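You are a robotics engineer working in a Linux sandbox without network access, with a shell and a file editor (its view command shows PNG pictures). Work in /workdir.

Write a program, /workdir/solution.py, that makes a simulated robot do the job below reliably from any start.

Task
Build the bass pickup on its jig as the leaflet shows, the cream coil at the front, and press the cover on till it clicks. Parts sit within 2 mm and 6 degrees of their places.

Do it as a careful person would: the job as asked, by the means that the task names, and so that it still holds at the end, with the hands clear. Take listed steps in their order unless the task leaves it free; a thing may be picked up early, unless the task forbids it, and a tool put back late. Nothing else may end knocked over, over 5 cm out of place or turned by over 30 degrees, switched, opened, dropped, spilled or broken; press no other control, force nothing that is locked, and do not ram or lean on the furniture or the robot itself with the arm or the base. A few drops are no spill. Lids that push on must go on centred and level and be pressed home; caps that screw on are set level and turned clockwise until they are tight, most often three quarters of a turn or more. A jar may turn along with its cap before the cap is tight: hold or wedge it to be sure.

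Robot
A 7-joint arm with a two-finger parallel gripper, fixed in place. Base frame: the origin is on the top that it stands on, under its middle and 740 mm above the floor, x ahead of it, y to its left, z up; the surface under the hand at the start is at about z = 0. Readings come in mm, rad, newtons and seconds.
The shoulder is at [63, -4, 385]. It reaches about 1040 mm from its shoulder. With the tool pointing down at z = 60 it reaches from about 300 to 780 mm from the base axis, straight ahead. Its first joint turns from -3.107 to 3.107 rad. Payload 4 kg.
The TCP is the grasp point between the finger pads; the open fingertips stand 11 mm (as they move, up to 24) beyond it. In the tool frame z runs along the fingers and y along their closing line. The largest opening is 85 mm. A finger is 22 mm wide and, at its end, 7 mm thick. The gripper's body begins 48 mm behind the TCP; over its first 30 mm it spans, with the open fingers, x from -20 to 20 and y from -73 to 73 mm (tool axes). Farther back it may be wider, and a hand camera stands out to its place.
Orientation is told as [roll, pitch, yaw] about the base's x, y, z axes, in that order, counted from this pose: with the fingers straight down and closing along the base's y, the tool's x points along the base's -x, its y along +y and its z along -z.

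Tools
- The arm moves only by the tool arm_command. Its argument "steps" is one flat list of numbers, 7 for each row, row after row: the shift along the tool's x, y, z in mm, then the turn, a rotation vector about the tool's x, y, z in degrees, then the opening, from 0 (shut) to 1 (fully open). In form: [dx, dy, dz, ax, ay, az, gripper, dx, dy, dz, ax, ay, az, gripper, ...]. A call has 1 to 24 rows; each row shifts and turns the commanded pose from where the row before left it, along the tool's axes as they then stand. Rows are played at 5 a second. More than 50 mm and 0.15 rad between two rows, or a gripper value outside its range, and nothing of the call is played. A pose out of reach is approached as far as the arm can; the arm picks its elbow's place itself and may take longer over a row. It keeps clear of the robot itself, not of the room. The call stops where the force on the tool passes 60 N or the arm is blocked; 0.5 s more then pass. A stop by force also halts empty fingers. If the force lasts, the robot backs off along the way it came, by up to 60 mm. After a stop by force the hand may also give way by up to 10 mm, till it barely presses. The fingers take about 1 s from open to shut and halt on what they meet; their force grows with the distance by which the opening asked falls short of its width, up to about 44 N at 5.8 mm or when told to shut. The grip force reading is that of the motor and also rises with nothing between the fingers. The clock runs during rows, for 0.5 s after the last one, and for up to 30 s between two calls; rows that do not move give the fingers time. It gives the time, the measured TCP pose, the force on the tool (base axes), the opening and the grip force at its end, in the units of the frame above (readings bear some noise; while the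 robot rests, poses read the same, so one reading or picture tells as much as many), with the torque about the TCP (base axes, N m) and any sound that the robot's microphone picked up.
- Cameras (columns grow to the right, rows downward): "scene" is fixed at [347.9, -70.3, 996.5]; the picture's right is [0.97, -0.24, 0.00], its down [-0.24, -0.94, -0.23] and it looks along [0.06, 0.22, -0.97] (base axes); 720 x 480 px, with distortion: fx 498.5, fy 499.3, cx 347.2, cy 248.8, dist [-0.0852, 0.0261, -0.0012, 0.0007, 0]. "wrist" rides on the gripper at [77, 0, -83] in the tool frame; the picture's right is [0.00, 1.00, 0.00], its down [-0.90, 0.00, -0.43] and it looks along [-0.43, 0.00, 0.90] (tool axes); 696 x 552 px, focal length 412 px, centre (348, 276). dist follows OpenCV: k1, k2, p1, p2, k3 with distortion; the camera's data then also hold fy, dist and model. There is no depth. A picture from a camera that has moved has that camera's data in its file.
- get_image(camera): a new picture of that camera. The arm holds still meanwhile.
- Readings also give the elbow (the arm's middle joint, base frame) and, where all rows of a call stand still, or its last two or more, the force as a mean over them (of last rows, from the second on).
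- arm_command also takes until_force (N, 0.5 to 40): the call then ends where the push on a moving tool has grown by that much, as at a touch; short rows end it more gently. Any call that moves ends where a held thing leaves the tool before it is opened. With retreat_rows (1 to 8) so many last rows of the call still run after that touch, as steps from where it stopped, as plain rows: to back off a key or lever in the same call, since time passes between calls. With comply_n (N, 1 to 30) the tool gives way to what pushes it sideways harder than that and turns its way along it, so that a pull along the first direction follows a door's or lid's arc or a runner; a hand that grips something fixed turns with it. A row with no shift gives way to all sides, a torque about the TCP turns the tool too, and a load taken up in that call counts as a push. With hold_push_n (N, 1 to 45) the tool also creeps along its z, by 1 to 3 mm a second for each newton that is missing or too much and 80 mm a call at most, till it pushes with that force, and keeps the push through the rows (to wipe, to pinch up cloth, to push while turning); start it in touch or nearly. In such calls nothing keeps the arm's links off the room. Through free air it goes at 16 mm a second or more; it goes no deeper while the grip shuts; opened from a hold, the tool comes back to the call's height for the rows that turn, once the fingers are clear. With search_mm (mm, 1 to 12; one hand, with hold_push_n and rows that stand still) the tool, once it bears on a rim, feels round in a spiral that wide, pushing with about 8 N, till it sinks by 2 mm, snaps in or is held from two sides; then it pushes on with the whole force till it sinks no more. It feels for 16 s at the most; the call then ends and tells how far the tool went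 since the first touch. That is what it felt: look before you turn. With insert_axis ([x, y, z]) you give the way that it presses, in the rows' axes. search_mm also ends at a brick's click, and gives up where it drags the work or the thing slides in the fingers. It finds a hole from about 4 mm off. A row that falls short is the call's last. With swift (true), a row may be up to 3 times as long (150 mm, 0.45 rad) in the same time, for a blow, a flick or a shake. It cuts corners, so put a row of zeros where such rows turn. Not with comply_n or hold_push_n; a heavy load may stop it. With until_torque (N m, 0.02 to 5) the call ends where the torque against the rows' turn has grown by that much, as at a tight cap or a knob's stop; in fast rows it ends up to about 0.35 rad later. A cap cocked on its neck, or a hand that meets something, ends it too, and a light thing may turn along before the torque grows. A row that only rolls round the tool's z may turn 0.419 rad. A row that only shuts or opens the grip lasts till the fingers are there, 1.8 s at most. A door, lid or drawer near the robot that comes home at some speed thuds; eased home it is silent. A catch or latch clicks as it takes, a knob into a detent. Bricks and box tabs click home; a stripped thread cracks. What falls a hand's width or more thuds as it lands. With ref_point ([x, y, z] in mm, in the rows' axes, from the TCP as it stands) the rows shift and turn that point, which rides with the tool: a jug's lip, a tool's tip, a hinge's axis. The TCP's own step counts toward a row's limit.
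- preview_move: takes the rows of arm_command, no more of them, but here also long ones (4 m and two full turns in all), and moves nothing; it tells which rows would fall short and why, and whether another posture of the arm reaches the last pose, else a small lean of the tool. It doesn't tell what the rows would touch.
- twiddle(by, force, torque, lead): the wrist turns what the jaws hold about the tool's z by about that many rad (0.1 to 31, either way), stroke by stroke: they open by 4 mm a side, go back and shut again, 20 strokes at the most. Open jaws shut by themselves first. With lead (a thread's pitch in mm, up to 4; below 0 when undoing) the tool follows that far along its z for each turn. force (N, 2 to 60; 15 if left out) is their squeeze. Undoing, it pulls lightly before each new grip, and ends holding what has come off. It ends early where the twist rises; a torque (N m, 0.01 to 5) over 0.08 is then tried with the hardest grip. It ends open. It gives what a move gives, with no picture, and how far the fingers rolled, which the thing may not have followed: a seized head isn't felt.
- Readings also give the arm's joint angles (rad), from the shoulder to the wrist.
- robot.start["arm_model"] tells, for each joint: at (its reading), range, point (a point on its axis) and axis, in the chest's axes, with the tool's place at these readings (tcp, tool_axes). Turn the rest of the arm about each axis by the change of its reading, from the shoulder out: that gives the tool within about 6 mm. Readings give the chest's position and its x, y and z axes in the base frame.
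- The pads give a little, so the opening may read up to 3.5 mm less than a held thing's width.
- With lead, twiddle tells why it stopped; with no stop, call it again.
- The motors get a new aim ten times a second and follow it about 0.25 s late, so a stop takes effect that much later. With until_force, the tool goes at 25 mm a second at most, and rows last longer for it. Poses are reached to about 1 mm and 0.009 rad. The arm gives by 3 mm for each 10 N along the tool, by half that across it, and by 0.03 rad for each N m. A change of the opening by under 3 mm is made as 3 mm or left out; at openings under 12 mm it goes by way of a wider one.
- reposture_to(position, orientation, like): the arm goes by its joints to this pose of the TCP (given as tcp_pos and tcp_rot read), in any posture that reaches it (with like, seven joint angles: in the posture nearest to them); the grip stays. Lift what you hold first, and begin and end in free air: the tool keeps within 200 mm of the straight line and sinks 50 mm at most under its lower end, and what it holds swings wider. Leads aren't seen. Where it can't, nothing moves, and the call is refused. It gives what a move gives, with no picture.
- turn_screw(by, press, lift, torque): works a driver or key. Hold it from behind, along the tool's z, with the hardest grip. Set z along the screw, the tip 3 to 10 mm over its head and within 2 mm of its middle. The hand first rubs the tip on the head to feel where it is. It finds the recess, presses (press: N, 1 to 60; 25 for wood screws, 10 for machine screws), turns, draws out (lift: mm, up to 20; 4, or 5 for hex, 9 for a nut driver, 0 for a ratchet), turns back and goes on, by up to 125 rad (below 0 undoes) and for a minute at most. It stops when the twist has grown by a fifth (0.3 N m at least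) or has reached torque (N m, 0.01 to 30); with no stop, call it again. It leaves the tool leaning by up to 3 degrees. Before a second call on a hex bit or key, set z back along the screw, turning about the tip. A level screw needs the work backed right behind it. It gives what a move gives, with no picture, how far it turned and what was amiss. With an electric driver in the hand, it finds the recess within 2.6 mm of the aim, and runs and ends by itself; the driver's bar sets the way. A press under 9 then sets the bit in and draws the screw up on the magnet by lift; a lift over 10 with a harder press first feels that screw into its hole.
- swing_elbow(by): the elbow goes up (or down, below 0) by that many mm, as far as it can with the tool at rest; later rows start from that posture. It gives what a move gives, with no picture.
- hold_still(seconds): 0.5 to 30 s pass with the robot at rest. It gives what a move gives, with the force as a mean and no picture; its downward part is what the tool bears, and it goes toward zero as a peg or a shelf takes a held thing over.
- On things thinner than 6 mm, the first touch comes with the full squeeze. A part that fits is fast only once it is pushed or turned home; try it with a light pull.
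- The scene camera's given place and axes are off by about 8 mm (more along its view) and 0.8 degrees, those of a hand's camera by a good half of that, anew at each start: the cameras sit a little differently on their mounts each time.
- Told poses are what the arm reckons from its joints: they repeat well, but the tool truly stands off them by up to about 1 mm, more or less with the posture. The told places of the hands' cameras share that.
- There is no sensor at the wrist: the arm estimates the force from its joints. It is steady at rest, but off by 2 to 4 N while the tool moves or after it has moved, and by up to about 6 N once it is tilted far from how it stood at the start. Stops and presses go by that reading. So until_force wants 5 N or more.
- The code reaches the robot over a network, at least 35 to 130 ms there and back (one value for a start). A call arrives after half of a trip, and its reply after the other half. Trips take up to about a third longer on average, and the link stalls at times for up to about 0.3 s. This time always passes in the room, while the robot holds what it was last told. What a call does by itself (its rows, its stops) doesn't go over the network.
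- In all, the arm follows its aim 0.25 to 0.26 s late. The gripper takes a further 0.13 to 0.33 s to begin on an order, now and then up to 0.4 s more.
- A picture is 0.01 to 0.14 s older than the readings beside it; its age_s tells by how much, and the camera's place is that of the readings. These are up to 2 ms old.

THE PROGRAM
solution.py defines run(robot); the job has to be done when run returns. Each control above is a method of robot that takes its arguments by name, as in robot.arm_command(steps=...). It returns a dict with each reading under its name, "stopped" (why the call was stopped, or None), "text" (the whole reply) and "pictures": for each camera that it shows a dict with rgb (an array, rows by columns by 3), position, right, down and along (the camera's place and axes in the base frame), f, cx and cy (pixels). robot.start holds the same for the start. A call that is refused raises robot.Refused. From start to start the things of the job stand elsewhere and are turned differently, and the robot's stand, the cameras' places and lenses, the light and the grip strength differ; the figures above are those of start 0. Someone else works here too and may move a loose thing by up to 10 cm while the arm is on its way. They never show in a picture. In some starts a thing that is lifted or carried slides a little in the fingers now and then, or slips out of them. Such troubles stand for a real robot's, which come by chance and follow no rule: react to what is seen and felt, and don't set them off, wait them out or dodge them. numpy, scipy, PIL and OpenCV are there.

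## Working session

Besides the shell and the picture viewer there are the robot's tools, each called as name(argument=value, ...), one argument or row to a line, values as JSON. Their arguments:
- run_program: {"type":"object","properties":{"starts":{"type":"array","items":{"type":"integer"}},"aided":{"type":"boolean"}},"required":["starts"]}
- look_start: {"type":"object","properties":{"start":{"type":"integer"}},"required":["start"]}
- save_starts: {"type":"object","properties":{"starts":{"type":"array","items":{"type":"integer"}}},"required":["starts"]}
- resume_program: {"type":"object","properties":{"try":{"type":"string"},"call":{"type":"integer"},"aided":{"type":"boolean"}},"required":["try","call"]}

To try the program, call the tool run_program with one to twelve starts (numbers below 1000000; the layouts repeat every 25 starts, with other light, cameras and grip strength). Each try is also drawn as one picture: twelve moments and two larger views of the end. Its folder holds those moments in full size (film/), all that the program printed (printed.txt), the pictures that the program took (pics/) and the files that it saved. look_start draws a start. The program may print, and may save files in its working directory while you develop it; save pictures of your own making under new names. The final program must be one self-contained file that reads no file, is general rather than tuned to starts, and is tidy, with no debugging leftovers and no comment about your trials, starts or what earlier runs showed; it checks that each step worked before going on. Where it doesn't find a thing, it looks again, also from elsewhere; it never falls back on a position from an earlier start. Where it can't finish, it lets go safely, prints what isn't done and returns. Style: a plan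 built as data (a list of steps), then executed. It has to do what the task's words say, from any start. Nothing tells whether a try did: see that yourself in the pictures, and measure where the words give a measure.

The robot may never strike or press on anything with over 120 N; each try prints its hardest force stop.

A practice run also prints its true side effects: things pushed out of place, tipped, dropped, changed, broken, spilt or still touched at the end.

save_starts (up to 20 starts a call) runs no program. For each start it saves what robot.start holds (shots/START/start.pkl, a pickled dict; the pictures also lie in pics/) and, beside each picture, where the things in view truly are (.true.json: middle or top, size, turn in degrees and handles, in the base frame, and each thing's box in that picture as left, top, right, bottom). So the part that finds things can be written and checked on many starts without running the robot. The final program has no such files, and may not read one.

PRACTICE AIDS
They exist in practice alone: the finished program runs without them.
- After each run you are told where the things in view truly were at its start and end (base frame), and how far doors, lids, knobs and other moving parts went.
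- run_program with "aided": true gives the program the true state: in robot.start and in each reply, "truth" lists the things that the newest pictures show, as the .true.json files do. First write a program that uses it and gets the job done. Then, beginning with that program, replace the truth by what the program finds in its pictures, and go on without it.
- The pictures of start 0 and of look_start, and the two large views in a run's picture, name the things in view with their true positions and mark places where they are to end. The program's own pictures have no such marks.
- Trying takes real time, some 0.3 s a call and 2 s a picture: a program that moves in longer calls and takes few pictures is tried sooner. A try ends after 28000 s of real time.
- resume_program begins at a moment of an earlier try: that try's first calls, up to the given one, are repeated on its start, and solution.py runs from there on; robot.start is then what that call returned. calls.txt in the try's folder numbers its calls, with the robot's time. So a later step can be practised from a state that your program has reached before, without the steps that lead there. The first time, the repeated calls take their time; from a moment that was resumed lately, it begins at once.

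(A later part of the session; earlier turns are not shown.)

```bash
cd /workdir && cat dev/job.py
```

```text
# ---------------------------------------------------------------- the job

Step = namedtuple("Step", "text part base seat entry let_go way")
Step.__doc__ = """One part to fit: its seat in the frame of the part it goes on, the height over the seat at which it
first meets that part, the height at which the fingers must let go, and the way it goes in."""

PLAN = [
    Step("base plate onto the jig's pins", "base plate", "jig", flat(0, 0, JIG_TOP), 9.5, 0, "lower"),
    Step("ceramic bar into the middle channel", "bar", "base plate", flat(0, 0, 3), 3, 0, "tuck_in"),
    Step("spacer into the front channel", "spacer", "base plate", flat(0, -20.9, 3), 3, 0, "tuck_in"),
    Step("spacer into the back channel", "spacer", "base plate", flat(0, 20.9, 3), 3, 0, "tuck_in"),
    Step("cream coil onto the front posts", "cream coil", "base plate", flat(0, -ROW, 13), 6, 0, "lower"),
    Step("black coil onto the back posts", "black coil", "base plate", flat(0, ROW, 13), 6, 3.4, "lower"),
    *(Step(f"pole piece into hole {k + 1} of the {coil}", "pole piece", coil, flat(x, 0, -10), 21, 10.5, "lower")
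      for coil in ("cream coil", "black coil") for k, x in enumerate(HOLES)),
    Step("cover on till it clicks", "cover", "base plate", flat(0, 0, 3), 21, 0, "snap_on"),
]

TRIES = 14
CARRY = 58.0
TOP, RIM_OPENING, TIP_ALLOWANCE = 23.0, 42.0, 0.8
REGISTERED = np.array([0.8, 0.8, 0.5, 0.001, 0.001, 0.002])
SETTLED = np.array([0.35, 0.35, 0.15, 0.001, 0.001, 0.005])
ON_SEAT = np.array([0.5, 0.35, 3.0, 0.006, 0.04, 0.006])
IN_HOLE = np.array([0.15, 0.15, 3.0, 0.002, 0.002, 0.002])
NUDGES = [(0, 0), (-0.7, 0), (0.7, 0), (0, 0.6), (0, -0.6), (-1.4, 0), (1.4, 0), (-0.8, 0.7), (-0.8, -0.7), (0.8, 0.7),
          (0.8, -0.7), (-2.2, 0), (2.2, 0)]

# A strip goes into its channel by one corner: that corner's offset toward the end wall, toward the side wall and
# upward, and how much of the sideways and of the lengthwise tilt is left.
TUCK = [(-2.0, -2.0, 5.5, 1, 1), (-2.0, -2.0, -0.3, 1, 1), (3.5, -2.0, -0.3, 1, 1), (3.5, -2.0, -0.8, 1, 0),
        (1.0, 3.0, -1.3, 1, 0), (0.5, 2.4, -1.6, 0, 0), (0, 0, -2.5, 0, 0)]


def facing(pose, frame):
    """Of a pose and its half turn, the one that points the way of the frame."""
    return pose if pose.rot[:, 0] @ frame.rot[:, 0] > 0 else pose @ flat(0, 0, 0, math.pi)


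class Builder:
    def __init__(self, robot):
        self.robot = robot
        self.arm = Arm(robot)
        self.bench = Bench()
        self.held = self.taken = self.grasp = self.amiss = None
        self.jolted = False
        self.fitted, self.perches, self.unchecked = {}, {}, set()
        self.troubled_spots, self.doubted_spots, self.empty_spots, self.cramped_spots = [], [], [], []
        self.dragged, self.lucky_nudges = [], {}
        self.surveys = 0

    # ---- getting about

    def travel(self, goal, first=(), then=()):
        if self.arm.joints[5] < 0:
            self.carry(from_polar(azimuth(self.arm.pose.pos), 420, OVER_ALL + 90, 0, 0, polar(self.arm.pose)[5]))
            self.arm.unflip()
            trace('unflipped', self.arm.joints)  #dbg
        self.carry(goal, first, then)

    def carry(self, goal, first=(), then=()):
        arm = self.arm
        hanging = tip_reach(min(first, default=arm.width)) if self.held is None else 42.0
        height = OVER_ALL if self.bench.leaflet is None else CARRY + hanging
        rows = self.bench.route(arm.aim, goal, arm.joints[6], max(arm.opening, arm.width), height)
        if rows is None:
            raise Setback("no free way for the arm")
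        arm.glide([*first, *rows, *then])
        arm.raise_elbow()

    def view_of(self, target, distance, twist=-180, lean=0):
        """A list with a picture of the target, or an empty one if the camera cannot get there."""
        tool = self.bench.viewpoint(target, distance, rad(twist), rad(lean))
        if tool is not None:
            with contextlib.suppress(Setback):
                self.travel(tool)
                return [self.arm.look()]
        return []

    # ---- looking round

    def jig_guesses(self):
        """Yields by turns where a new scene picture shows the jig, unless the arm hides it, and a bearing to scan."""
        own = azimuth(self.arm.pose.pos)
        for bearing in sorted(np.radians(range(-120, 121, 30)), key=lambda bearing: abs(bearing - own)):
            scene = View(self.robot.get_image(camera="scene")["pictures"]["scene"])
            found = Chart([scene], flat(200, 0), 700, 850, 2.5).search(JIG)
            trace('scene', [(s, pp(p)) for s, p in found])  #dbg
            yield from (pose.pos for score, pose in found if score > 0.52)
            yield from_polar(bearing, 500, 0, 0, 0, 0).pos

    def find_jig(self):
        """Finds the jig from high up; till the wrist camera is calibrated, the table may seem higher or lower."""
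        for guess in self.jig_guesses():
            views = self.view_of(guess, 410)
            for _, near in Chart(views, flat(*guess[:2]), 260, 260, 1.5).search(JIG, range(-24, 25, 6), 60, 3, 25):
                jig, mount, score = calibrate(flat(*near.pos[:2], 0, near.yaw), self.arm.mount, views)
                trace('find jig', pp(jig), score, pp(self.arm.mount.inv() @ mount))  #dbg
                if score > 0.7 and views[0].shows(jig.pos[None])[0]:
                    self.arm.mount = mount
                    return jig, self.view_of(jig.pos, 410) + views
        raise Setback("the jig is not in sight")

    def learn_bench(self):
        """Finds the jig, its front and the leaflet, calibrates the wrist camera on the jig, and lists the parts."""
        bench = self.bench
        jig, views = self.find_jig()
        jig = fit(JIG, jig, views[:1])[0]
        if print_on(views[0], jig, 1) > print_on(views[0], jig, -1):
            jig = jig @ flat(0, 0, 0, math.pi)
        views += self.view_of(jig((0, 150, 0)), 410)
        ground = jig(np.mgrid[-250:300:10, -150:170:10, 0:1].reshape(3, -1).T)
        bench.hue = np.median(views[0].tints_at(ground[views[0].shows(ground)][None])[0], 0)[:2]
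        bench.jig, bench.leaflet, bench.leaflet_half = jig, find_leaflet(views, jig), np.inf
        for twist, lean in ((-270, 0), (-225, 22), (-180, 0), (-135, -15), (-90, 0)):
            views += self.view_of(jig((0, 0, 20)), 190, twist, lean)
        wide = self.survey_views()
        showing = [view for view in views + wide if view.shows(jig.pos[None])[0]]
        jig, mount, score = calibrate(jig, self.arm.mount, showing)
        trace('jig', pp(jig), score, 'mount', pp(CAMERA.inv() @ mount), 'leaflet', pp(jig.inv() @ bench.leaflet), print_on(views[0], jig, 1), print_on(views[0], jig, -1))  #dbg
        if score < 0.5:
            raise Setback("the pictures of the jig do not agree")
        felt = self.press(flat(*jig.pos, jig.yaw).raised(JIG_TOP), NARROW, 5) - TIP_ALLOWANCE
        trace('felt', felt, jig.pos[2] + felt)  #dbg
        jig, self.arm.mount, score = calibrate(jig.raised(felt * (abs(felt) < 3)), mount, showing, 0.02)
        trace('  again', pp(jig), score)  #dbg
        remount(views + wide, self.arm.mount)
        bench.jig, bench.leaflet = flat(*jig.pos, jig.yaw), find_leaflet(views + wide, jig)
        bench.built = [Thing(Kind("jig", JIG, WOOD), jig)]
        bench.centre_leaflet(views + wide)
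        trace('leaflet', pp(jig.inv() @ bench.leaflet))  #dbg
        self.take_stock(wide)

    def survey_views(self):
        """Pictures of the whole station, each time from other places than the time before."""
        shift, rows = (0, 20, 45, -45)[self.surveys % 4], (-165, -15, 135)
        self.surveys += 1
        return [view for k, u in enumerate((-220, -70, 80, 230)) for v in rows[::1 if k % 2 else -1]
                for view in self.view_of(self.bench.jig((u + shift, v + shift / 2, 0)), 290)]

    def take_stock(self, views, centre=None, radius=np.inf):
        """Lists the loose things anew: all of them, or those within a radius of a centre."""
        bench = self.bench
        frame = flat(*(bench.jig.pos if centre is None else centre)[:2], 0, bench.jig.yaw)

        def wanted(pos):
            return np.linalg.norm((pos - frame.pos)[:2]) < radius and bench.on_station(pos * (1, 1, 0), 1)[0] \
                and bench.jig.inv()(pos)[0] > STATION_LEFT - 40 and not is_among(pos, self.empty_spots)

        bench.loose = [thing for thing in bench.loose if np.linalg.norm((thing.pose.pos - frame.pos)[:2]) > radius - 15]
        chart = Chart(views, frame, min(400, radius + 60), min(310, radius + 60), 1.5)
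        bench.loose += find_things(chart, bench.hue, bench.things, wanted, self.perches,
                                   lambda pos: 0.06 * self.troubles_at(pos))
        for t in bench.loose: trace('   stock', t.kind.name, '%.2f' % t.score, pp(t.pose))  #dbg

    def troubles_at(self, pos):
        return sum(np.linalg.norm((pos - spot)[:2]) < 15 for spot in self.troubled_spots)

    def look_round(self, centre):
        """Lists the things round a spot anew; every third time at the same spot, those of the whole station."""
        self.troubled_spots.append(centre)
        targets = centre + 60 * np.array([(1, 1, 0), (1, -1, 0), (-1, -1, 0), (-1, 1, 0)])
        views = [view for target in targets for view in self.view_of(target, 260)]
        if self.troubles_at(centre) % 3:
            self.take_stock(views, centre, 150)
        else:
            self.take_stock(views + self.survey_views())

    def nearest(self, part):
        """The loose part of this name to take next, first any on the work; looked for anew if none is known."""
        bench = self.bench
        for again in (False, True):
            if again:
                self.take_stock(self.survey_views())
            parts = [thing for thing in bench.loose if thing.kind.part == part]
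            if parts:
                return min(parts, key=lambda thing: (
                    not bench.on_work(thing), len(thing.failed_grasps) + self.troubles_at(thing.pose.pos) // 2,
                    thing.kind.toppled, np.linalg.norm(thing.pose.pos - bench.jig.pos)))
        raise Setback(f"no {part} is in sight")

    # ---- handling

    def holds_firmly(self):
        return self.grasp.direct and self.arm.width > self.grasp.width - 3.5

    def fetch(self, part):
        """Ends with a part of this name in the fingers, held so that it can be fitted."""
        for _ in range(4):
            if self.held is None:
                self.pick(self.nearest(part))
            elif self.held.kind.part != part or not self.holds_firmly():
                put = self.set_aside()
                self.pick(put if put.kind.part == part else self.nearest(part))
            if self.holds_firmly():
                return
        raise Setback(f"no firm hold on the {part}")

    def pick(self, thing, depth=0):
        """Takes a loose thing up, first setting aside the parts that are in the way."""
        looked = False
        for _ in range(6):
            grasp, blockers = choose_grasp(self.bench, thing)
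            blockers = burdens(self.bench, thing) or blockers
            if blockers and depth < 2:
                trace('blocked by', blockers[0].kind.name)  #dbg
                self.pick(blockers[0], depth + 1)
                self.set_aside()
                looked = False
            elif grasp is None:
                self.make_room(thing)
                raise Setback(f"no way to grasp the {thing.kind.name}", thing.pose.pos)
            elif looked:
                return self.take(thing, grasp)
            else:
                self.travel(backed_off(grasp.tool, 55))
                self.confirm(thing)
                looked = True
        raise Setback(f"the way to the {thing.kind.name} does not come free")

    def make_room(self, thing):
        """Where a second round of pictures still shows no way to a thing, drags it or a block beside it a little."""
        arm = self.arm
        if not is_among(thing.pose.pos, self.cramped_spots):
            return self.cramped_spots.append(thing.pose.pos)
        mover, start, end = choose_drag(self.bench, thing, self.dragged)
        trace('drag', mover and mover.kind.name, start and pp(mover.pose.inv() @ start @ Pose(rot=DOWN)), start and end.pos - start.pos)  #dbg
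        if mover is not None:
            self.dragged.append(mover.kind)
            self.travel(start.raised(12), [0.0])
            arm.feel(line(arm.aim, start.raised(-4), 1.5), 7)
            pressed = arm.aim.raised(-3)
            end = end.raised(pressed.pos[2] - start.pos[2])
            arm.move([pressed, *line(pressed, end, 3.0), end])
            trace('  dragged', arm.pose.pos - start.pos, arm.force)  #dbg
            arm.move(line(arm.aim, arm.aim.raised(30), 10.0))

    def confirm(self, thing):
        """Checks from close by that the thing is still there; one that a second round of pictures shows is believed."""
        seen = find_again(thing, self.arm.look(), self.bench.hue, self.bench.besides(thing))
        if seen is not None:
            thing.pose = facing(seen.pose, thing.pose)
        elif not is_among(thing.pose.pos, self.doubted_spots):
            self.doubted_spots.append(thing.pose.pos)
            raise Setback(f"the {thing.kind.name} is not where it was", thing.pose.pos)

    def take(self, thing, grasp):
        arm = self.arm
        trace('take', thing.kind.name, 'tool', pp(grasp.tool @ Pose(rot=DOWN)), 'held', pp(grasp.held), grasp.width, grasp.opening, grasp.direct)  #dbg
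        self.travel(backed_off(grasp.tool, 55), [grasp.opening], [backed_off(grasp.tool, 30)])
        arm.feel(line(arm.aim, Pose(grasp.tool.pos, arm.aim.rot), 4.0), 9)
        if np.linalg.norm(arm.pose.pos - grasp.tool.pos) < (4.5 if thing.kind.toppled else 2.5):
            shut = grasp.width - 8 if grasp.width > 20 else 0.0
            arm.move([shut, shut])
            trace('  shut', pp(arm.pose.inv() @ grasp.tool), arm.width, arm.reply['grasp_force'])  #dbg
            grasp = as_felt(grasp, arm.width)
            if max(EMPTY, grasp.width - 3.5) < arm.width < grasp.width + 2:
                self.bench.loose.remove(thing)
                slip = (arm.pose.inv() @ grasp.tool).pos * (1, 0, 1)
                self.held, self.taken, self.grasp = Thing(grasp.kind, grasp.held.shifted(slip)), thing, grasp
                free = arm.aim.shifted(self.bench.way_out(thing))
                return arm.move([0.0, *through([arm.aim, free, *lifted(free)], 10.0)])
            if is_among(thing.pose.pos, self.doubted_spots) and arm.width < shut + EMPTY:
                self.empty_spots.append(thing.pose.pos)
        trace('  miss', pp(arm.pose.inv() @ grasp.tool), arm.width)  #dbg
        thing.failed_grasps.append(grasp.tool)
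        arm.move([grasp.opening, *line(arm.aim, backed_off(arm.aim, 55), 15.0)])
        twice = len(thing.failed_grasps) % 2 == 0
        raise Setback(f"the fingers missed the {thing.kind.name}", thing.pose.pos if twice else None)

    def measure_held(self):
< truncated lines 274-342 >
...        self.look_round(self.amiss * (1, 1, 0))
            self.amiss = None

    # ---- fitting

    def sighted(self, thing, view, in_view):
        """Where one picture shows a built thing, and how well; the jig in that picture takes out the camera's error."""
        bench, jig = self.bench, self.bench.built[0]
        seen = fit(JIG, jig.pose, [view], REGISTERED, [*bench.besides(jig), in_view])[0]
        pose, score = fit(thing.shape, seen @ jig.pose.inv() @ thing.pose, [view], SETTLED,
                          [*bench.besides(thing), in_view], (4, 2.5, 1.5))
        trace('  base', (seen.pos - jig.pose.pos), pp(thing.pose.inv() @ pose), '%.2f' % score)  #dbg
        return pose, score

    def seat_of(self, step, view=None, in_view=None):
        """Where the part of this step belongs: as reckoned, or as a picture shows it, with one more thing in view."""
        base = next(thing for thing in self.bench.built if thing.kind.name == step.base)
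        return (base.pose if view is None else self.sighted(base, view, in_view)[0]) @ step.seat

    def tool_for(self, seat):
        """The tool pose that puts the held part on its seat, the best way round."""
        ways = 12 if self.held.shape is POLE else 2
        tools = [seat @ flat(0, 0, 0, 2 * math.pi * k / ways) @ self.held.pose.inv() for k in range(ways)]
        return min(tools, key=lambda tool: (
            [not self.bench.allows(pose, self.grasp.width) for pose in [tool] + lifted(tool)], winding(tool)))

    def aim_at(self, step):
        """Hovers over the seat and measures the held part and its seat in one picture; gives the seat."""
        self.arm.clicked = False
        seat = self.seat_of(step)
        self.jolted = True
        self.unchecked.add(step)
        self.perches[step.part] = (seat.pos[2], seat.pos[2] + step.entry)
        self.travel(self.tool_for(seat).raised(step.entry + 8))
        view = self.measure_held()
        if not self.holds_firmly():
            raise Setback(f"the {step.part} has shifted in the fingers")
        seat = self.seat_of(step, view, Thing(self.held.kind, view.tool @ self.held.pose))
        checkpoint(self, step)  #dbg
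        return seat

    def enter(self, step, tool, slack, force):
        """Lowers the held part with a light force; where it meets an edge, lifts it and tries a little to the side."""
        arm = self.arm
        height = step.entry + 3.0
        lucky = self.lucky_nudges.get(step.part, (0, 0))
        for nudge in [lucky] + [nudge for nudge in NUDGES if nudge != lucky]:
            shifted = tool.shifted(flat(0, 0, 0, tool.yaw)((*nudge, 0)))
            arm.glide(line(arm.aim, shifted.raised(height)))
            bottom = arm.aim.raised((step.let_go or -3.5) - height)
            entered = arm.aim.raised(max(-6.0, bottom.pos[2] - arm.aim.pos[2] + 1.5))
            arm.feel(line(arm.aim, entered, 1.5) + line(entered, bottom, 3.0), force)
            height = arm.pose.pos[2] - tool.pos[2]
            trace('  peck', nudge, arm.pose.pos - tool.pos, arm.force)  #dbg
            if not self.holds_firmly():
                break
            if height < step.let_go + slack:
                self.lucky_nudges[step.part] = nudge
                return
            height += 2.5
        self.give_up_hold()

    def give_up_hold(self):
        """A part that does not go in is put down, and taken anew after a look at the work."""
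        raise Setback(f"the {self.held.kind.part} does not go in", self.bench.jig.pos)

    def lower(self, step, seat):
        self.enter(step, self.tool_for(seat), 1.6, 9 if self.held.shape is PLATE else 7)
        return self.let_go(4.5)

    def tuck_in(self, step, seat):
        """Dips one corner of the held strip into its channel, slides it to the walls and levels it there."""
        tool, half = self.tool_for(seat), self.held.shape.boxes[0, 1]
        end = math.copysign(1, seat.inv()(tool.pos)[0])
        side = math.copysign(1, step.seat.pos[1])
        corner = seat @ flat(end * half[0], side * half[1])
        roll = math.atan(1.6 / (2 * half[1] - 0.5)) if half[1] > 3 else rad(16)
        poses = [corner @ Pose((end * x, side * y, z), turn([-side * roll * rolled, end * rad(2.5) * pitched, 0]))
                 @ corner.inv() @ tool for x, y, z, rolled, pitched in TUCK]
        self.arm.glide(line(self.arm.aim, poses[0].raised(3)) + poses[:1])
        self.arm.move(through(poses, 2.0) + poses[-1:])
        trace('  tucked', self.arm.pose.pos - tool.pos, self.arm.force)  #dbg
        if self.arm.pose.pos[2] - tool.pos[2] > 2.2:
            self.give_up_hold()
        return self.let_go(4.5)

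    def snap_on(self, step, seat):
        """Pushes the cover down till it clicks; if it slides in the grip first, the fingertips press on its rim."""
        arm, tool = self.arm, self.tool_for(seat)
        self.enter(step, tool, 2.2, 7)
        for _ in range(9):
            if not arm.clicked and arm.pose.pos[2] > tool.pos[2] - 1.5:
                arm.move([arm.aim.raised(-2)] * 2)
                trace('  push', arm.pose.pos - tool.pos, arm.force)  #dbg
        thing = self.let_go(4.5)
        if not arm.clicked:
            self.press(seat.raised(TOP), RIM_OPENING, 42)
        return thing

    def press(self, top, opening, force):
        """Presses on a face with the fingertips till the force is there or it clicks; tells how high it was felt."""
        arm = self.arm
        tool = min((top @ flat(0, 0, tip_reach(opening), yaw) @ Pose(rot=DOWN) for yaw in (0, math.pi)), key=winding)
        self.travel(tool.raised(16), [opening])
        arm.feel(line(arm.aim, tool.raised(-3), 1.5), 7)
        for _ in range(2 + force // 5):
            arm.move([arm.aim.raised(-2.5)] * 2)
            trace('  press', arm.pose.pos - tool.pos, arm.force)  #dbg
            if arm.clicked or arm.force[2] > force:
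                break
        felt = arm.pose.pos[2] - tool.pos[2]
        arm.move([*line(arm.aim, tool.raised(40), 10.0), FULL_OPENING])
        return felt

    def look_at_work(self, across):
        """A slanting picture of the work from beside the jig or from its end."""
        frames = [self.bench.jig @ flat(0, 0, 95, rad(yaw + 90 * across)) for yaw in (0, 180)]
        self.travel(min((frame @ Pose((-40, 0, 0), DOWN) for frame in frames), key=winding))
        return self.arm.look()

    def plate_shows(self, step, view):
        """Whether the plate, once fitted, still shows on its pins."""
        newest = Thing(KINDS[step.part], self.seat_of(step))
        return step is PLAN[0] or self.sighted(self.bench.built[1], view, newest)[1] > 0.39

    def is_seated(self, step, view, leeway=2.0):
        """Whether the picture shows the part of this step down on its seat."""
        kind = KINDS[step.part]
        seat = self.seat_of(step, view, Thing(kind, self.seat_of(step)))
        upright = kind.shape is POLE
        guesses = [seat @ Pose((0, 0, rise), turn([0, pitch * rise / 40, 0])) for rise in (0, 1.5, 3, 6)
                   for pitch in ((0, 1, -1) if 0 < rise < 6 and not upright else (0,))]
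        slack = IN_HOLE if upright else ON_SEAT
        others = [thing for thing in self.bench.built if thing is not self.fitted.get(step)]
        pose, score = best_fit(kind.shape, guesses, [view], slack, others, (4, 2.5, 1.5), doubt=0.01)
        foot = corners_of(kind.shape.boxes[:1])[0, ::2]
        off = seat.inv()(pose(foot)) - foot
        trace('  seated', pp(seat.inv() @ pose), '%.2f' % score, np.abs(off).max(0))  #dbg
        down = (off < (1.8, 1.5, 1.5)).all() and (off > (-1.8, -1.5, -2.5)).all()
        return down and score > (0.25 if upright else 0.5) and self.plate_shows(step, view) \
            and tint_fits(Thing(kind, pose), [view], self.bench.hue, others, leeway)

    def inspect(self, step):
        """Tells whether the part sits, by its click or by a picture from one of two sides; gives the pictures too."""
        views, seated = [], self.arm.clicked and step.way == "snap_on"
        for across in (True, False):
            if not seated:
                views.append(self.look_at_work(across))
                seated = step.way != "snap_on" and self.is_seated(step, views[-1])
        self.unchecked.discard(step)
        return seated, views

    def fell_into_place(self, step):
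        """Whether a part has found its seat by itself: one that is listed there, or was over the work and is missed."""
        bench = self.bench
        parts = [thing for thing in bench.loose if thing.kind.part == step.part]
        there = [thing for thing in parts if np.linalg.norm(thing.pose.pos - self.seat_of(step).pos) < 4]
        missed = step in self.unchecked and len(parts) < sum(later.part == step.part for later in self.steps_left)
        if self.held or not (there or missed):
            return False
        seated = self.arm.clicked if step.way == "snap_on" else \
            all(self.is_seated(step, self.look_at_work(across), 1.2) for across in (True, False))
        self.unchecked.discard(step)
        bench.loose = [thing for thing in bench.loose if not (seated and thing in there)]
        return seated

    def unfit(self, steps):
        """Counts the parts of these steps as loose again, to be sought on the work too."""
        for step in steps:
            thing = self.fitted.pop(step)
            self.bench.built.remove(thing)
            self.perches[step.part] = (thing.pose.pos[2], thing.pose.pos[2] + step.entry)

    def check_plate(self, step, views):
        """Counts all the work as loose again if the plate has left its pins."""
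        if not any(self.plate_shows(step, view) for view in views):
            self.unfit(list(self.fitted))
            raise Setback("the base plate has left its pins", self.bench.jig.pos)

    def has_left(self, step, view):
        """Whether a picture has a free sight of a fitted part's seat, and does not show the part there."""
        thing = self.fitted[step]
        free = in_sight(view, thing.pose(top_points(thing.shape)), self.bench.besides(thing)).mean() > 0.6
        return free and not self.is_seated(step, view)

    def recheck_strips(self):
        """After a mishap over the work, checks that the strips are still in their channels, unless coils hide them."""
        strips = [step for step in self.fitted if step.way == "tuck_in"]
        if strips and any(KINDS[step.part].shape is COIL for step in self.steps_left):
            views = [self.look_at_work(across) for across in (True, False)]
            gone = [step for step in strips if all(self.has_left(step, view) for view in views)]
            if gone:
                self.check_plate(gone[0], views)
                self.unfit(gone)
                raise Setback(f"the {gone[0].part} has left its channel", self.bench.jig.pos)
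        self.jolted = False

    def take_back(self, step, thing, views):
        """Counts a part that does not sit as loose again."""
        bench = self.bench
        self.check_plate(step, views)
        guesses = along(thing.pose) + along(self.seat_of(step))
        thing.pose, thing.score = best_fit(thing.shape, guesses, views, ANYHOW, bench.things)
        trace('  astray', pp(self.seat_of(step).inv() @ thing.pose), '%.2f' % thing.score)  #dbg
        if thing.score < 0.45 or step.part == "spacer":
            self.unchecked.add(step)
            raise Setback(f"the {step.part} is not on its seat", bench.jig.pos)
        bench.loose.append(thing)
        raise Setback(f"the {step.part} does not sit right")

    # ---- working through the plan

    @property
    def steps_left(self):
        return [step for step in PLAN if step not in self.fitted]

    def do_next_step(self):
        step = self.steps_left[0]
        if self.jolted and self.held is None:
            self.recheck_strips()
        if not self.fell_into_place(step):
            self.fetch(step.part)
            thing = getattr(self, step.way)(step, self.aim_at(step))
            seated, views = self.inspect(step)
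            if not seated and thing.shape is POLE:
                self.press(self.seat_of(step).raised(TOP), 0.0, 8)
                seated, views = self.inspect(step)
            if not seated:
                self.take_back(step, thing, views)
        self.fitted[step] = Thing(KINDS[step.part], self.seat_of(step))
        self.bench.built.append(self.fitted[step])
        self.perches.pop(step.part, None)
        self.jolted = False
        trace('DONE', step.text, self.arm.reply['time'], 'call', self.robot.n)  #dbg

    def attempt(self, action):
        """Tells whether an action went through."""
        try:
            action()
        except Setback as setback:
            trace('SETBACK', setback)  #dbg
            self.amiss = self.amiss if setback.place is None else setback.place
        except (self.robot.Refused, np.linalg.LinAlgError):
            import traceback; trace('SETBACK refused', traceback.format_exc()[-300:])  #dbg
            self.arm.aim = self.arm.pose
        else:
            return True
        return False

    def persist(self, action):
        """Tries an action till it works; tells whether it did."""
        for _ in range(TRIES):
            if self.attempt(action):
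                return True
            if not self.attempt(self.recover):
                self.attempt(self.recover)
        return False

    def withdraw(self):
        """Leaves nothing in the fingers and lifts the hand clear."""
        if self.held is not None:
            self.set_aside()
        self.arm.move(line(self.arm.aim, self.arm.aim.raised(max(0.0, 200.0 - self.arm.aim.pos[2]))))


def is_among(pos, spots):
    return any(np.linalg.norm(pos - spot) < 4 for spot in spots)


def find_leaflet(views, jig):
    """A frame on the line of the leaflet's foot, behind the jig."""
    feet = Chart(views, flat(*jig((30, 215, 0))[:2], 0, jig.yaw), 200, 70, 1.5).search(LEAFLET_FOOT, yaws=360)
    if not feet:
        raise Setback("the leaflet is not in sight")
    return facing(feet[0][1], jig)


def print_on(view, jig, side):
    """How much print shows on the strip of the jig's board on one side of its block."""
    points = jig(np.mgrid[30:42:1.0, -48:48:0.7, 11.4:12].reshape(3, 12, -1).T[..., [1, 0, 2]] * (1, side, 1))
    return np.abs(np.diff(view.tints_at(points)[..., 2], axis=0)).mean()


def run(robot):
    robot = Spy(robot)  #dbg
    builder = Builder(robot)
    if builder.persist(builder.learn_bench):
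        for _ in range(3 * len(PLAN)):
            if not builder.steps_left or not builder.persist(builder.do_next_step):
                break
    builder.persist(builder.withdraw)
    left = [step.text for step in builder.steps_left]
    print("Not done: " + "; ".join(left) if left else "The pickup is built.")
run_ = run  #dbg
def run(robot):  #dbg
    try: run_(robot)  #dbg
    except Exception:  #dbg
        import traceback; trace(traceback.format_exc()); print('CRASH')  #dbg
    pickle.dump(LOG, open('log.pkl', 'wb'))  #dbg
```

```bash
cd /workdir && cat dev/shapes.py && cat dev/fit.py
```

```text
# ---------------------------------------------------------------- the things, in mm, each about the middle of its foot

HOLES = (-28.5, -9.5, 9.5, 28.5)
ROW = 11.65
JIG_TOP = 25.6


def slab(hx, hy, top, *more_edges):
    edges = [rectangle(hx, hy, top, least=8), rectangle(hx, hy, 0.0, 1, least=8), *more_edges]
    return Shape(edges, [block(hx, hy, top)])


JIG = Shape([rectangle(79.8, 47.8, 11.4), rectangle(62.7, 18.7, JIG_TOP), rectangle(62.7, 18.7, 11.4, 1)]
            + [ring(56 * s, 0, 35.0, 1.17) for s in SIDES],
            [block(79.8, 47.8, 11.4), block(62.7, 18.7, JIG_TOP)] + [block(1.8, 1.8, 34.5, x=56 * s) for s in SIDES],
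            [rod(56 * s, 0, 2.52, JIG_TOP, 32.5) for s in SIDES])

PLATE = Shape([rectangle(47.5, 27.3, 2.7), rectangle(47.5, 27.3, 0.0, 1), rectangle(44.0, 25.0, 5.9),
               rectangle(41.08, 5.38, 5.9), rectangle(41.08, 5.38, 2.95, -1)]
              + [rectangle(41.08, 3.0, 5.9, y=20.9 * s) for s in SIDES]
              + [ring(56 * s, 0, 2.95, 2.72) for s in SIDES]
              + [stroke((63 * s, -8, 2.95), (63 * s, 8, 2.95), pitch=1.5) for s in SIDES]
              + [stroke((48 * s, 8.04 * t, 2.95), (63 * s, 8.04 * t, 2.95), pitch=1.5) for s, t in QUARTERS]
              + [ring(x, ROW * s, 5.9, 4.97) for x in HOLES for s in SIDES],
              [block(47.5, 27.3, 2.7), block(63, 8, 2.7), block(43.8, 24.8, 2.9)]
              + [block(43.8, 6.2, 5.7, y=ROW * s) for s in SIDES]
              + [block(1.3, 1.3, 19, x=39.5 * s, y=ROW * t) for s, t in QUARTERS],
              [rod(39.5 * s, ROW * t, 1.29, 6.0, 16.0) for s, t in QUARTERS])

COIL = Shape([oval(32.55, 11.3, 11.0)] + [ring(x, 0, 11.0, 4.8) for x in HOLES]
             + [ring(39.5 * s, 0, 11.0, 1.53) for s in SIDES],
             [block(35, 11.2, 10.9), block(40, 8.3, 10.9), block(43.2, 3.7, 10.9)])

COIL_ON_EDGE = Shape([moved(oval(32.55, radius, y, 0.5), Pose((0, 0, 11.3), turn([s * math.pi / 2, 0, 0])))
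                      for s in SIDES for radius, y in ((11.3, 5.5), (10.8, 4.2))]
                     + [stroke((43.0 * s, -4, 13.5), (43.0 * s, 4, 13.5), least=8) for s in SIDES],
                     [block(36, 4.1, 21.5), block(42.5, 5.3, 13, 9)], outline=rectangle(42, 4.4, 21.0))

COVER = Shape([rectangle(46.7, 27.3, 23.0), rectangle(42.5, 21.9, 23.0), rectangle(46.7, 27.3, 0.0, 1)],
              [block(46.6, 2.6, 22.9, y=24.6 * s) for s in SIDES] + [block(2.0, 27.2, 22.9, x=44.6 * s) for s in SIDES])

POLE = Shape([ring(0, 0, 23.0, 3.9, pitch=1.0), ring(0, 0, 22.15, 4.75, side=0.5),
              ring(0, 0, 0.85, 4.75, side=1, pitch=1.2)],
             [block(4.3, 1.8, 22.1), block(1.8, 4.3, 22.1), block(3.3, 3.3, 22.1), block(2.7, 2.7, 22.9)],
             [rod(0, 0, 4.75, 0.8, 22.2)])
LAID_POLE = {s: Pose((-11.5 * s, 0, 4.75), turn([0, s * math.pi / 2, 0])) for s in SIDES}
LYING_POLE = Shape([moved(ring(0, 0, 22.15, 4.75, side=0.5, pitch=1.0), LAID_POLE[s]) for s in SIDES],
                   [block(10.5, 3.3, 8.05, 1.45), block(10.5, 1.5, 9.2)],
                   [(np.array([-10.7, 0, 4.75]), np.array([10.7, 0, 4.75]), 4.75)],
                   rectangle(11.5, 4.75, 4.75, pitch=1.5))

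BAR = slab(40.5, 4.95, 10.0)
SPACER = slab(40.4, 2.42, 10.0)
FLAT_SPACER = slab(40.4, 4.95, 4.9)
LEANING_SPACER = Shape([moved(rectangle(40.4, half, rise, least=8), Pose((0, 0, 2.3), turn([rad(roll), 0, 0])))
                        for half, rise, roll in ((4.95, 2.45, -28), (2.45, 4.95, 62), (2.45, 4.95, -118))],
                       [block(40.3, 3.5, 3.0), block(40.3, 1.5, 5.0, y=-2)], outline=rectangle(40.4, 5.5, 2.0))
SLOTTED_BLOCK = slab(52, 46, 12.0, rectangle(41, 5.5, 12.0))
POLE_BLOCK = slab(64, 34, 16.0)
PLATE_BLOCK = slab(50, 18, 16.0)
TRAY = slab(62.5, 52.5, 22.0)
SLOTS = {SLOTTED_BLOCK: (-34, 0, 34), PLATE: (-20.9, 0, 20.9)}
LEAFLET_FOOT = Shape([stroke((-190, 0, 1), (190, 0, 1))])


def in_sight(view, points, things):
    seen = view.shows(points)
    for thing in things:
        into = thing.pose.inv()
        if np.linalg.norm(into(points[0])) < thing.shape.reach + 160:
            seen &= ~hidden_by(thing.shape.boxes, into(points), into(view.camera.pos))
    return seen


def match(view, shape, pose, others, reach):
    """Compares the edges of a shape with a picture.

    Gives, for each edge point in sight, how its place in the picture changes with the shape's pose (6 columns)
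    and with the camera's (6 more), how far off it is in pixels, and how clear the edge is.
    """
    eye = pose.inv()(view.camera.pos)
    local, tangents = shape.seen_from(eye)
    points = pose(local)
    seen = ~hidden_by(shape.boxes, local, eye) & in_sight(view, points, others) if len(local) else np.zeros(0, bool)
    if not seen.any():
        return np.zeros((0, 12)), np.zeros(0), np.zeros(0)
    normal, miss, clarity = view.edges_near(points[seen], tangents[seen] @ pose.rot.T, reach)
    ahead = view.camera.inv()(points[seen])
    gain = np.c_[normal, -np.sum(normal * ahead[:, :2], 1) / ahead[:, 2]] * view.focal[0] / ahead[:, 2:]
    own = gain @ view.camera.rot.T @ pose.rot
    return np.c_[own, np.cross(local[seen], own), -gain, -np.cross(ahead, gain)], miss, clarity


def solve(matches, reach, slack, strayed):
    """The step that best explains the matches, with outliers played down, and how well they then agree (0 to 1)."""
    slopes, miss, clarity = map(np.concatenate, zip(*matches))
    slopes, stiffness = slopes[:, :len(slack)], 1 / np.square(slack)
    step = np.zeros(len(slack))
    for scale in np.geomspace(reach, 0.3 * reach, 5):
        weight = clarity / (1 + ((miss - slopes @ step) / scale) ** 2) ** 2 / scale ** 2 / 4
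        step = np.linalg.solve(slopes.T * weight @ slopes + np.diag(stiffness),
                               slopes.T @ (weight * miss) - stiffness * strayed)
    return step, np.sum(clarity * np.exp(-((miss - slopes @ step) / 0.9) ** 2)) / (len(miss) + 5)


def stepped(pose, step):
    return pose @ Pose(step[:3], turn(step[3:6]))


ON_TABLE = np.array([20, 20, 0.6, 0.002, 0.002, 0.3])
AS_BEFORE = np.array([20, 20, 0.15, 0.002, 0.002, 0.3])
LEVEL_REST = np.array([20, 20, 2.0, 0.002, 0.002, 0.3])
ROLLING = np.array([0, 0, 0, 0.15, 0, 0])
PROPPED = np.array([20, 20, 10, 0.06, 0.3, 0.3])
ANYHOW = np.array([20, 20, 10, 0.3, 0.3, 0.3])


def fit(shape, pose, views, slack=ON_TABLE, others=(), reaches=(7, 4, 2.5, 1.5)):
    """Moves a pose till the shape's edges lie on those in the pictures; slack limits each of its six freedoms."""
    strayed, score = np.zeros(6), 0.0
    for reach in reaches:
        step, score = solve([match(view, shape, pose, others, reach) for view in views], reach, slack, strayed)
        pose, strayed = stepped(pose, step), strayed + step
    return pose, score


def best_fit(shape, guesses, *args, doubt=0.0):
    """The best of the fits from several guesses; doubt marks each down for every mm it lies off the first guess."""
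    ends = corners_of(shape.boxes[:1])[0]

    def merit(result):
        return result[1] - doubt * np.linalg.norm(result[0](ends) - guesses[0](ends), axis=1).mean()
    return max((fit(shape, guess, *args) for guess in guesses), key=merit)


def along(pose):
    """Guesses along a shape's length, since one end edge is easily taken for another."""
    return [pose @ flat(shift, 0) for shift in (0, 2.5, -2.5, 5, -5, 8, -8)]


def remount(views, mount):
    for view in views:
        view.camera = view.tool @ mount


def calibrate(jig, mount, views, height_slack=1.0):
    """Finds the jig's pose together with the way the wrist camera sits on its mount."""
    slack = np.array([30, 30, height_slack, 0.002, 0.002, 0.2, 8, 8, 8, 0.012, 0.012, 0.012])
    strayed = np.zeros(12)
    remount(views, mount)
    for reach in (20, 14, 9, 6, 4, 2.5, 1.5, 1.5):
        step, score = solve([match(view, JIG, jig, (), reach) for view in views], reach, slack, strayed)
        jig, mount, strayed = stepped(jig, step), stepped(mount, step[6:]), strayed + step
        remount(views, mount)
    return jig, mount, score
```

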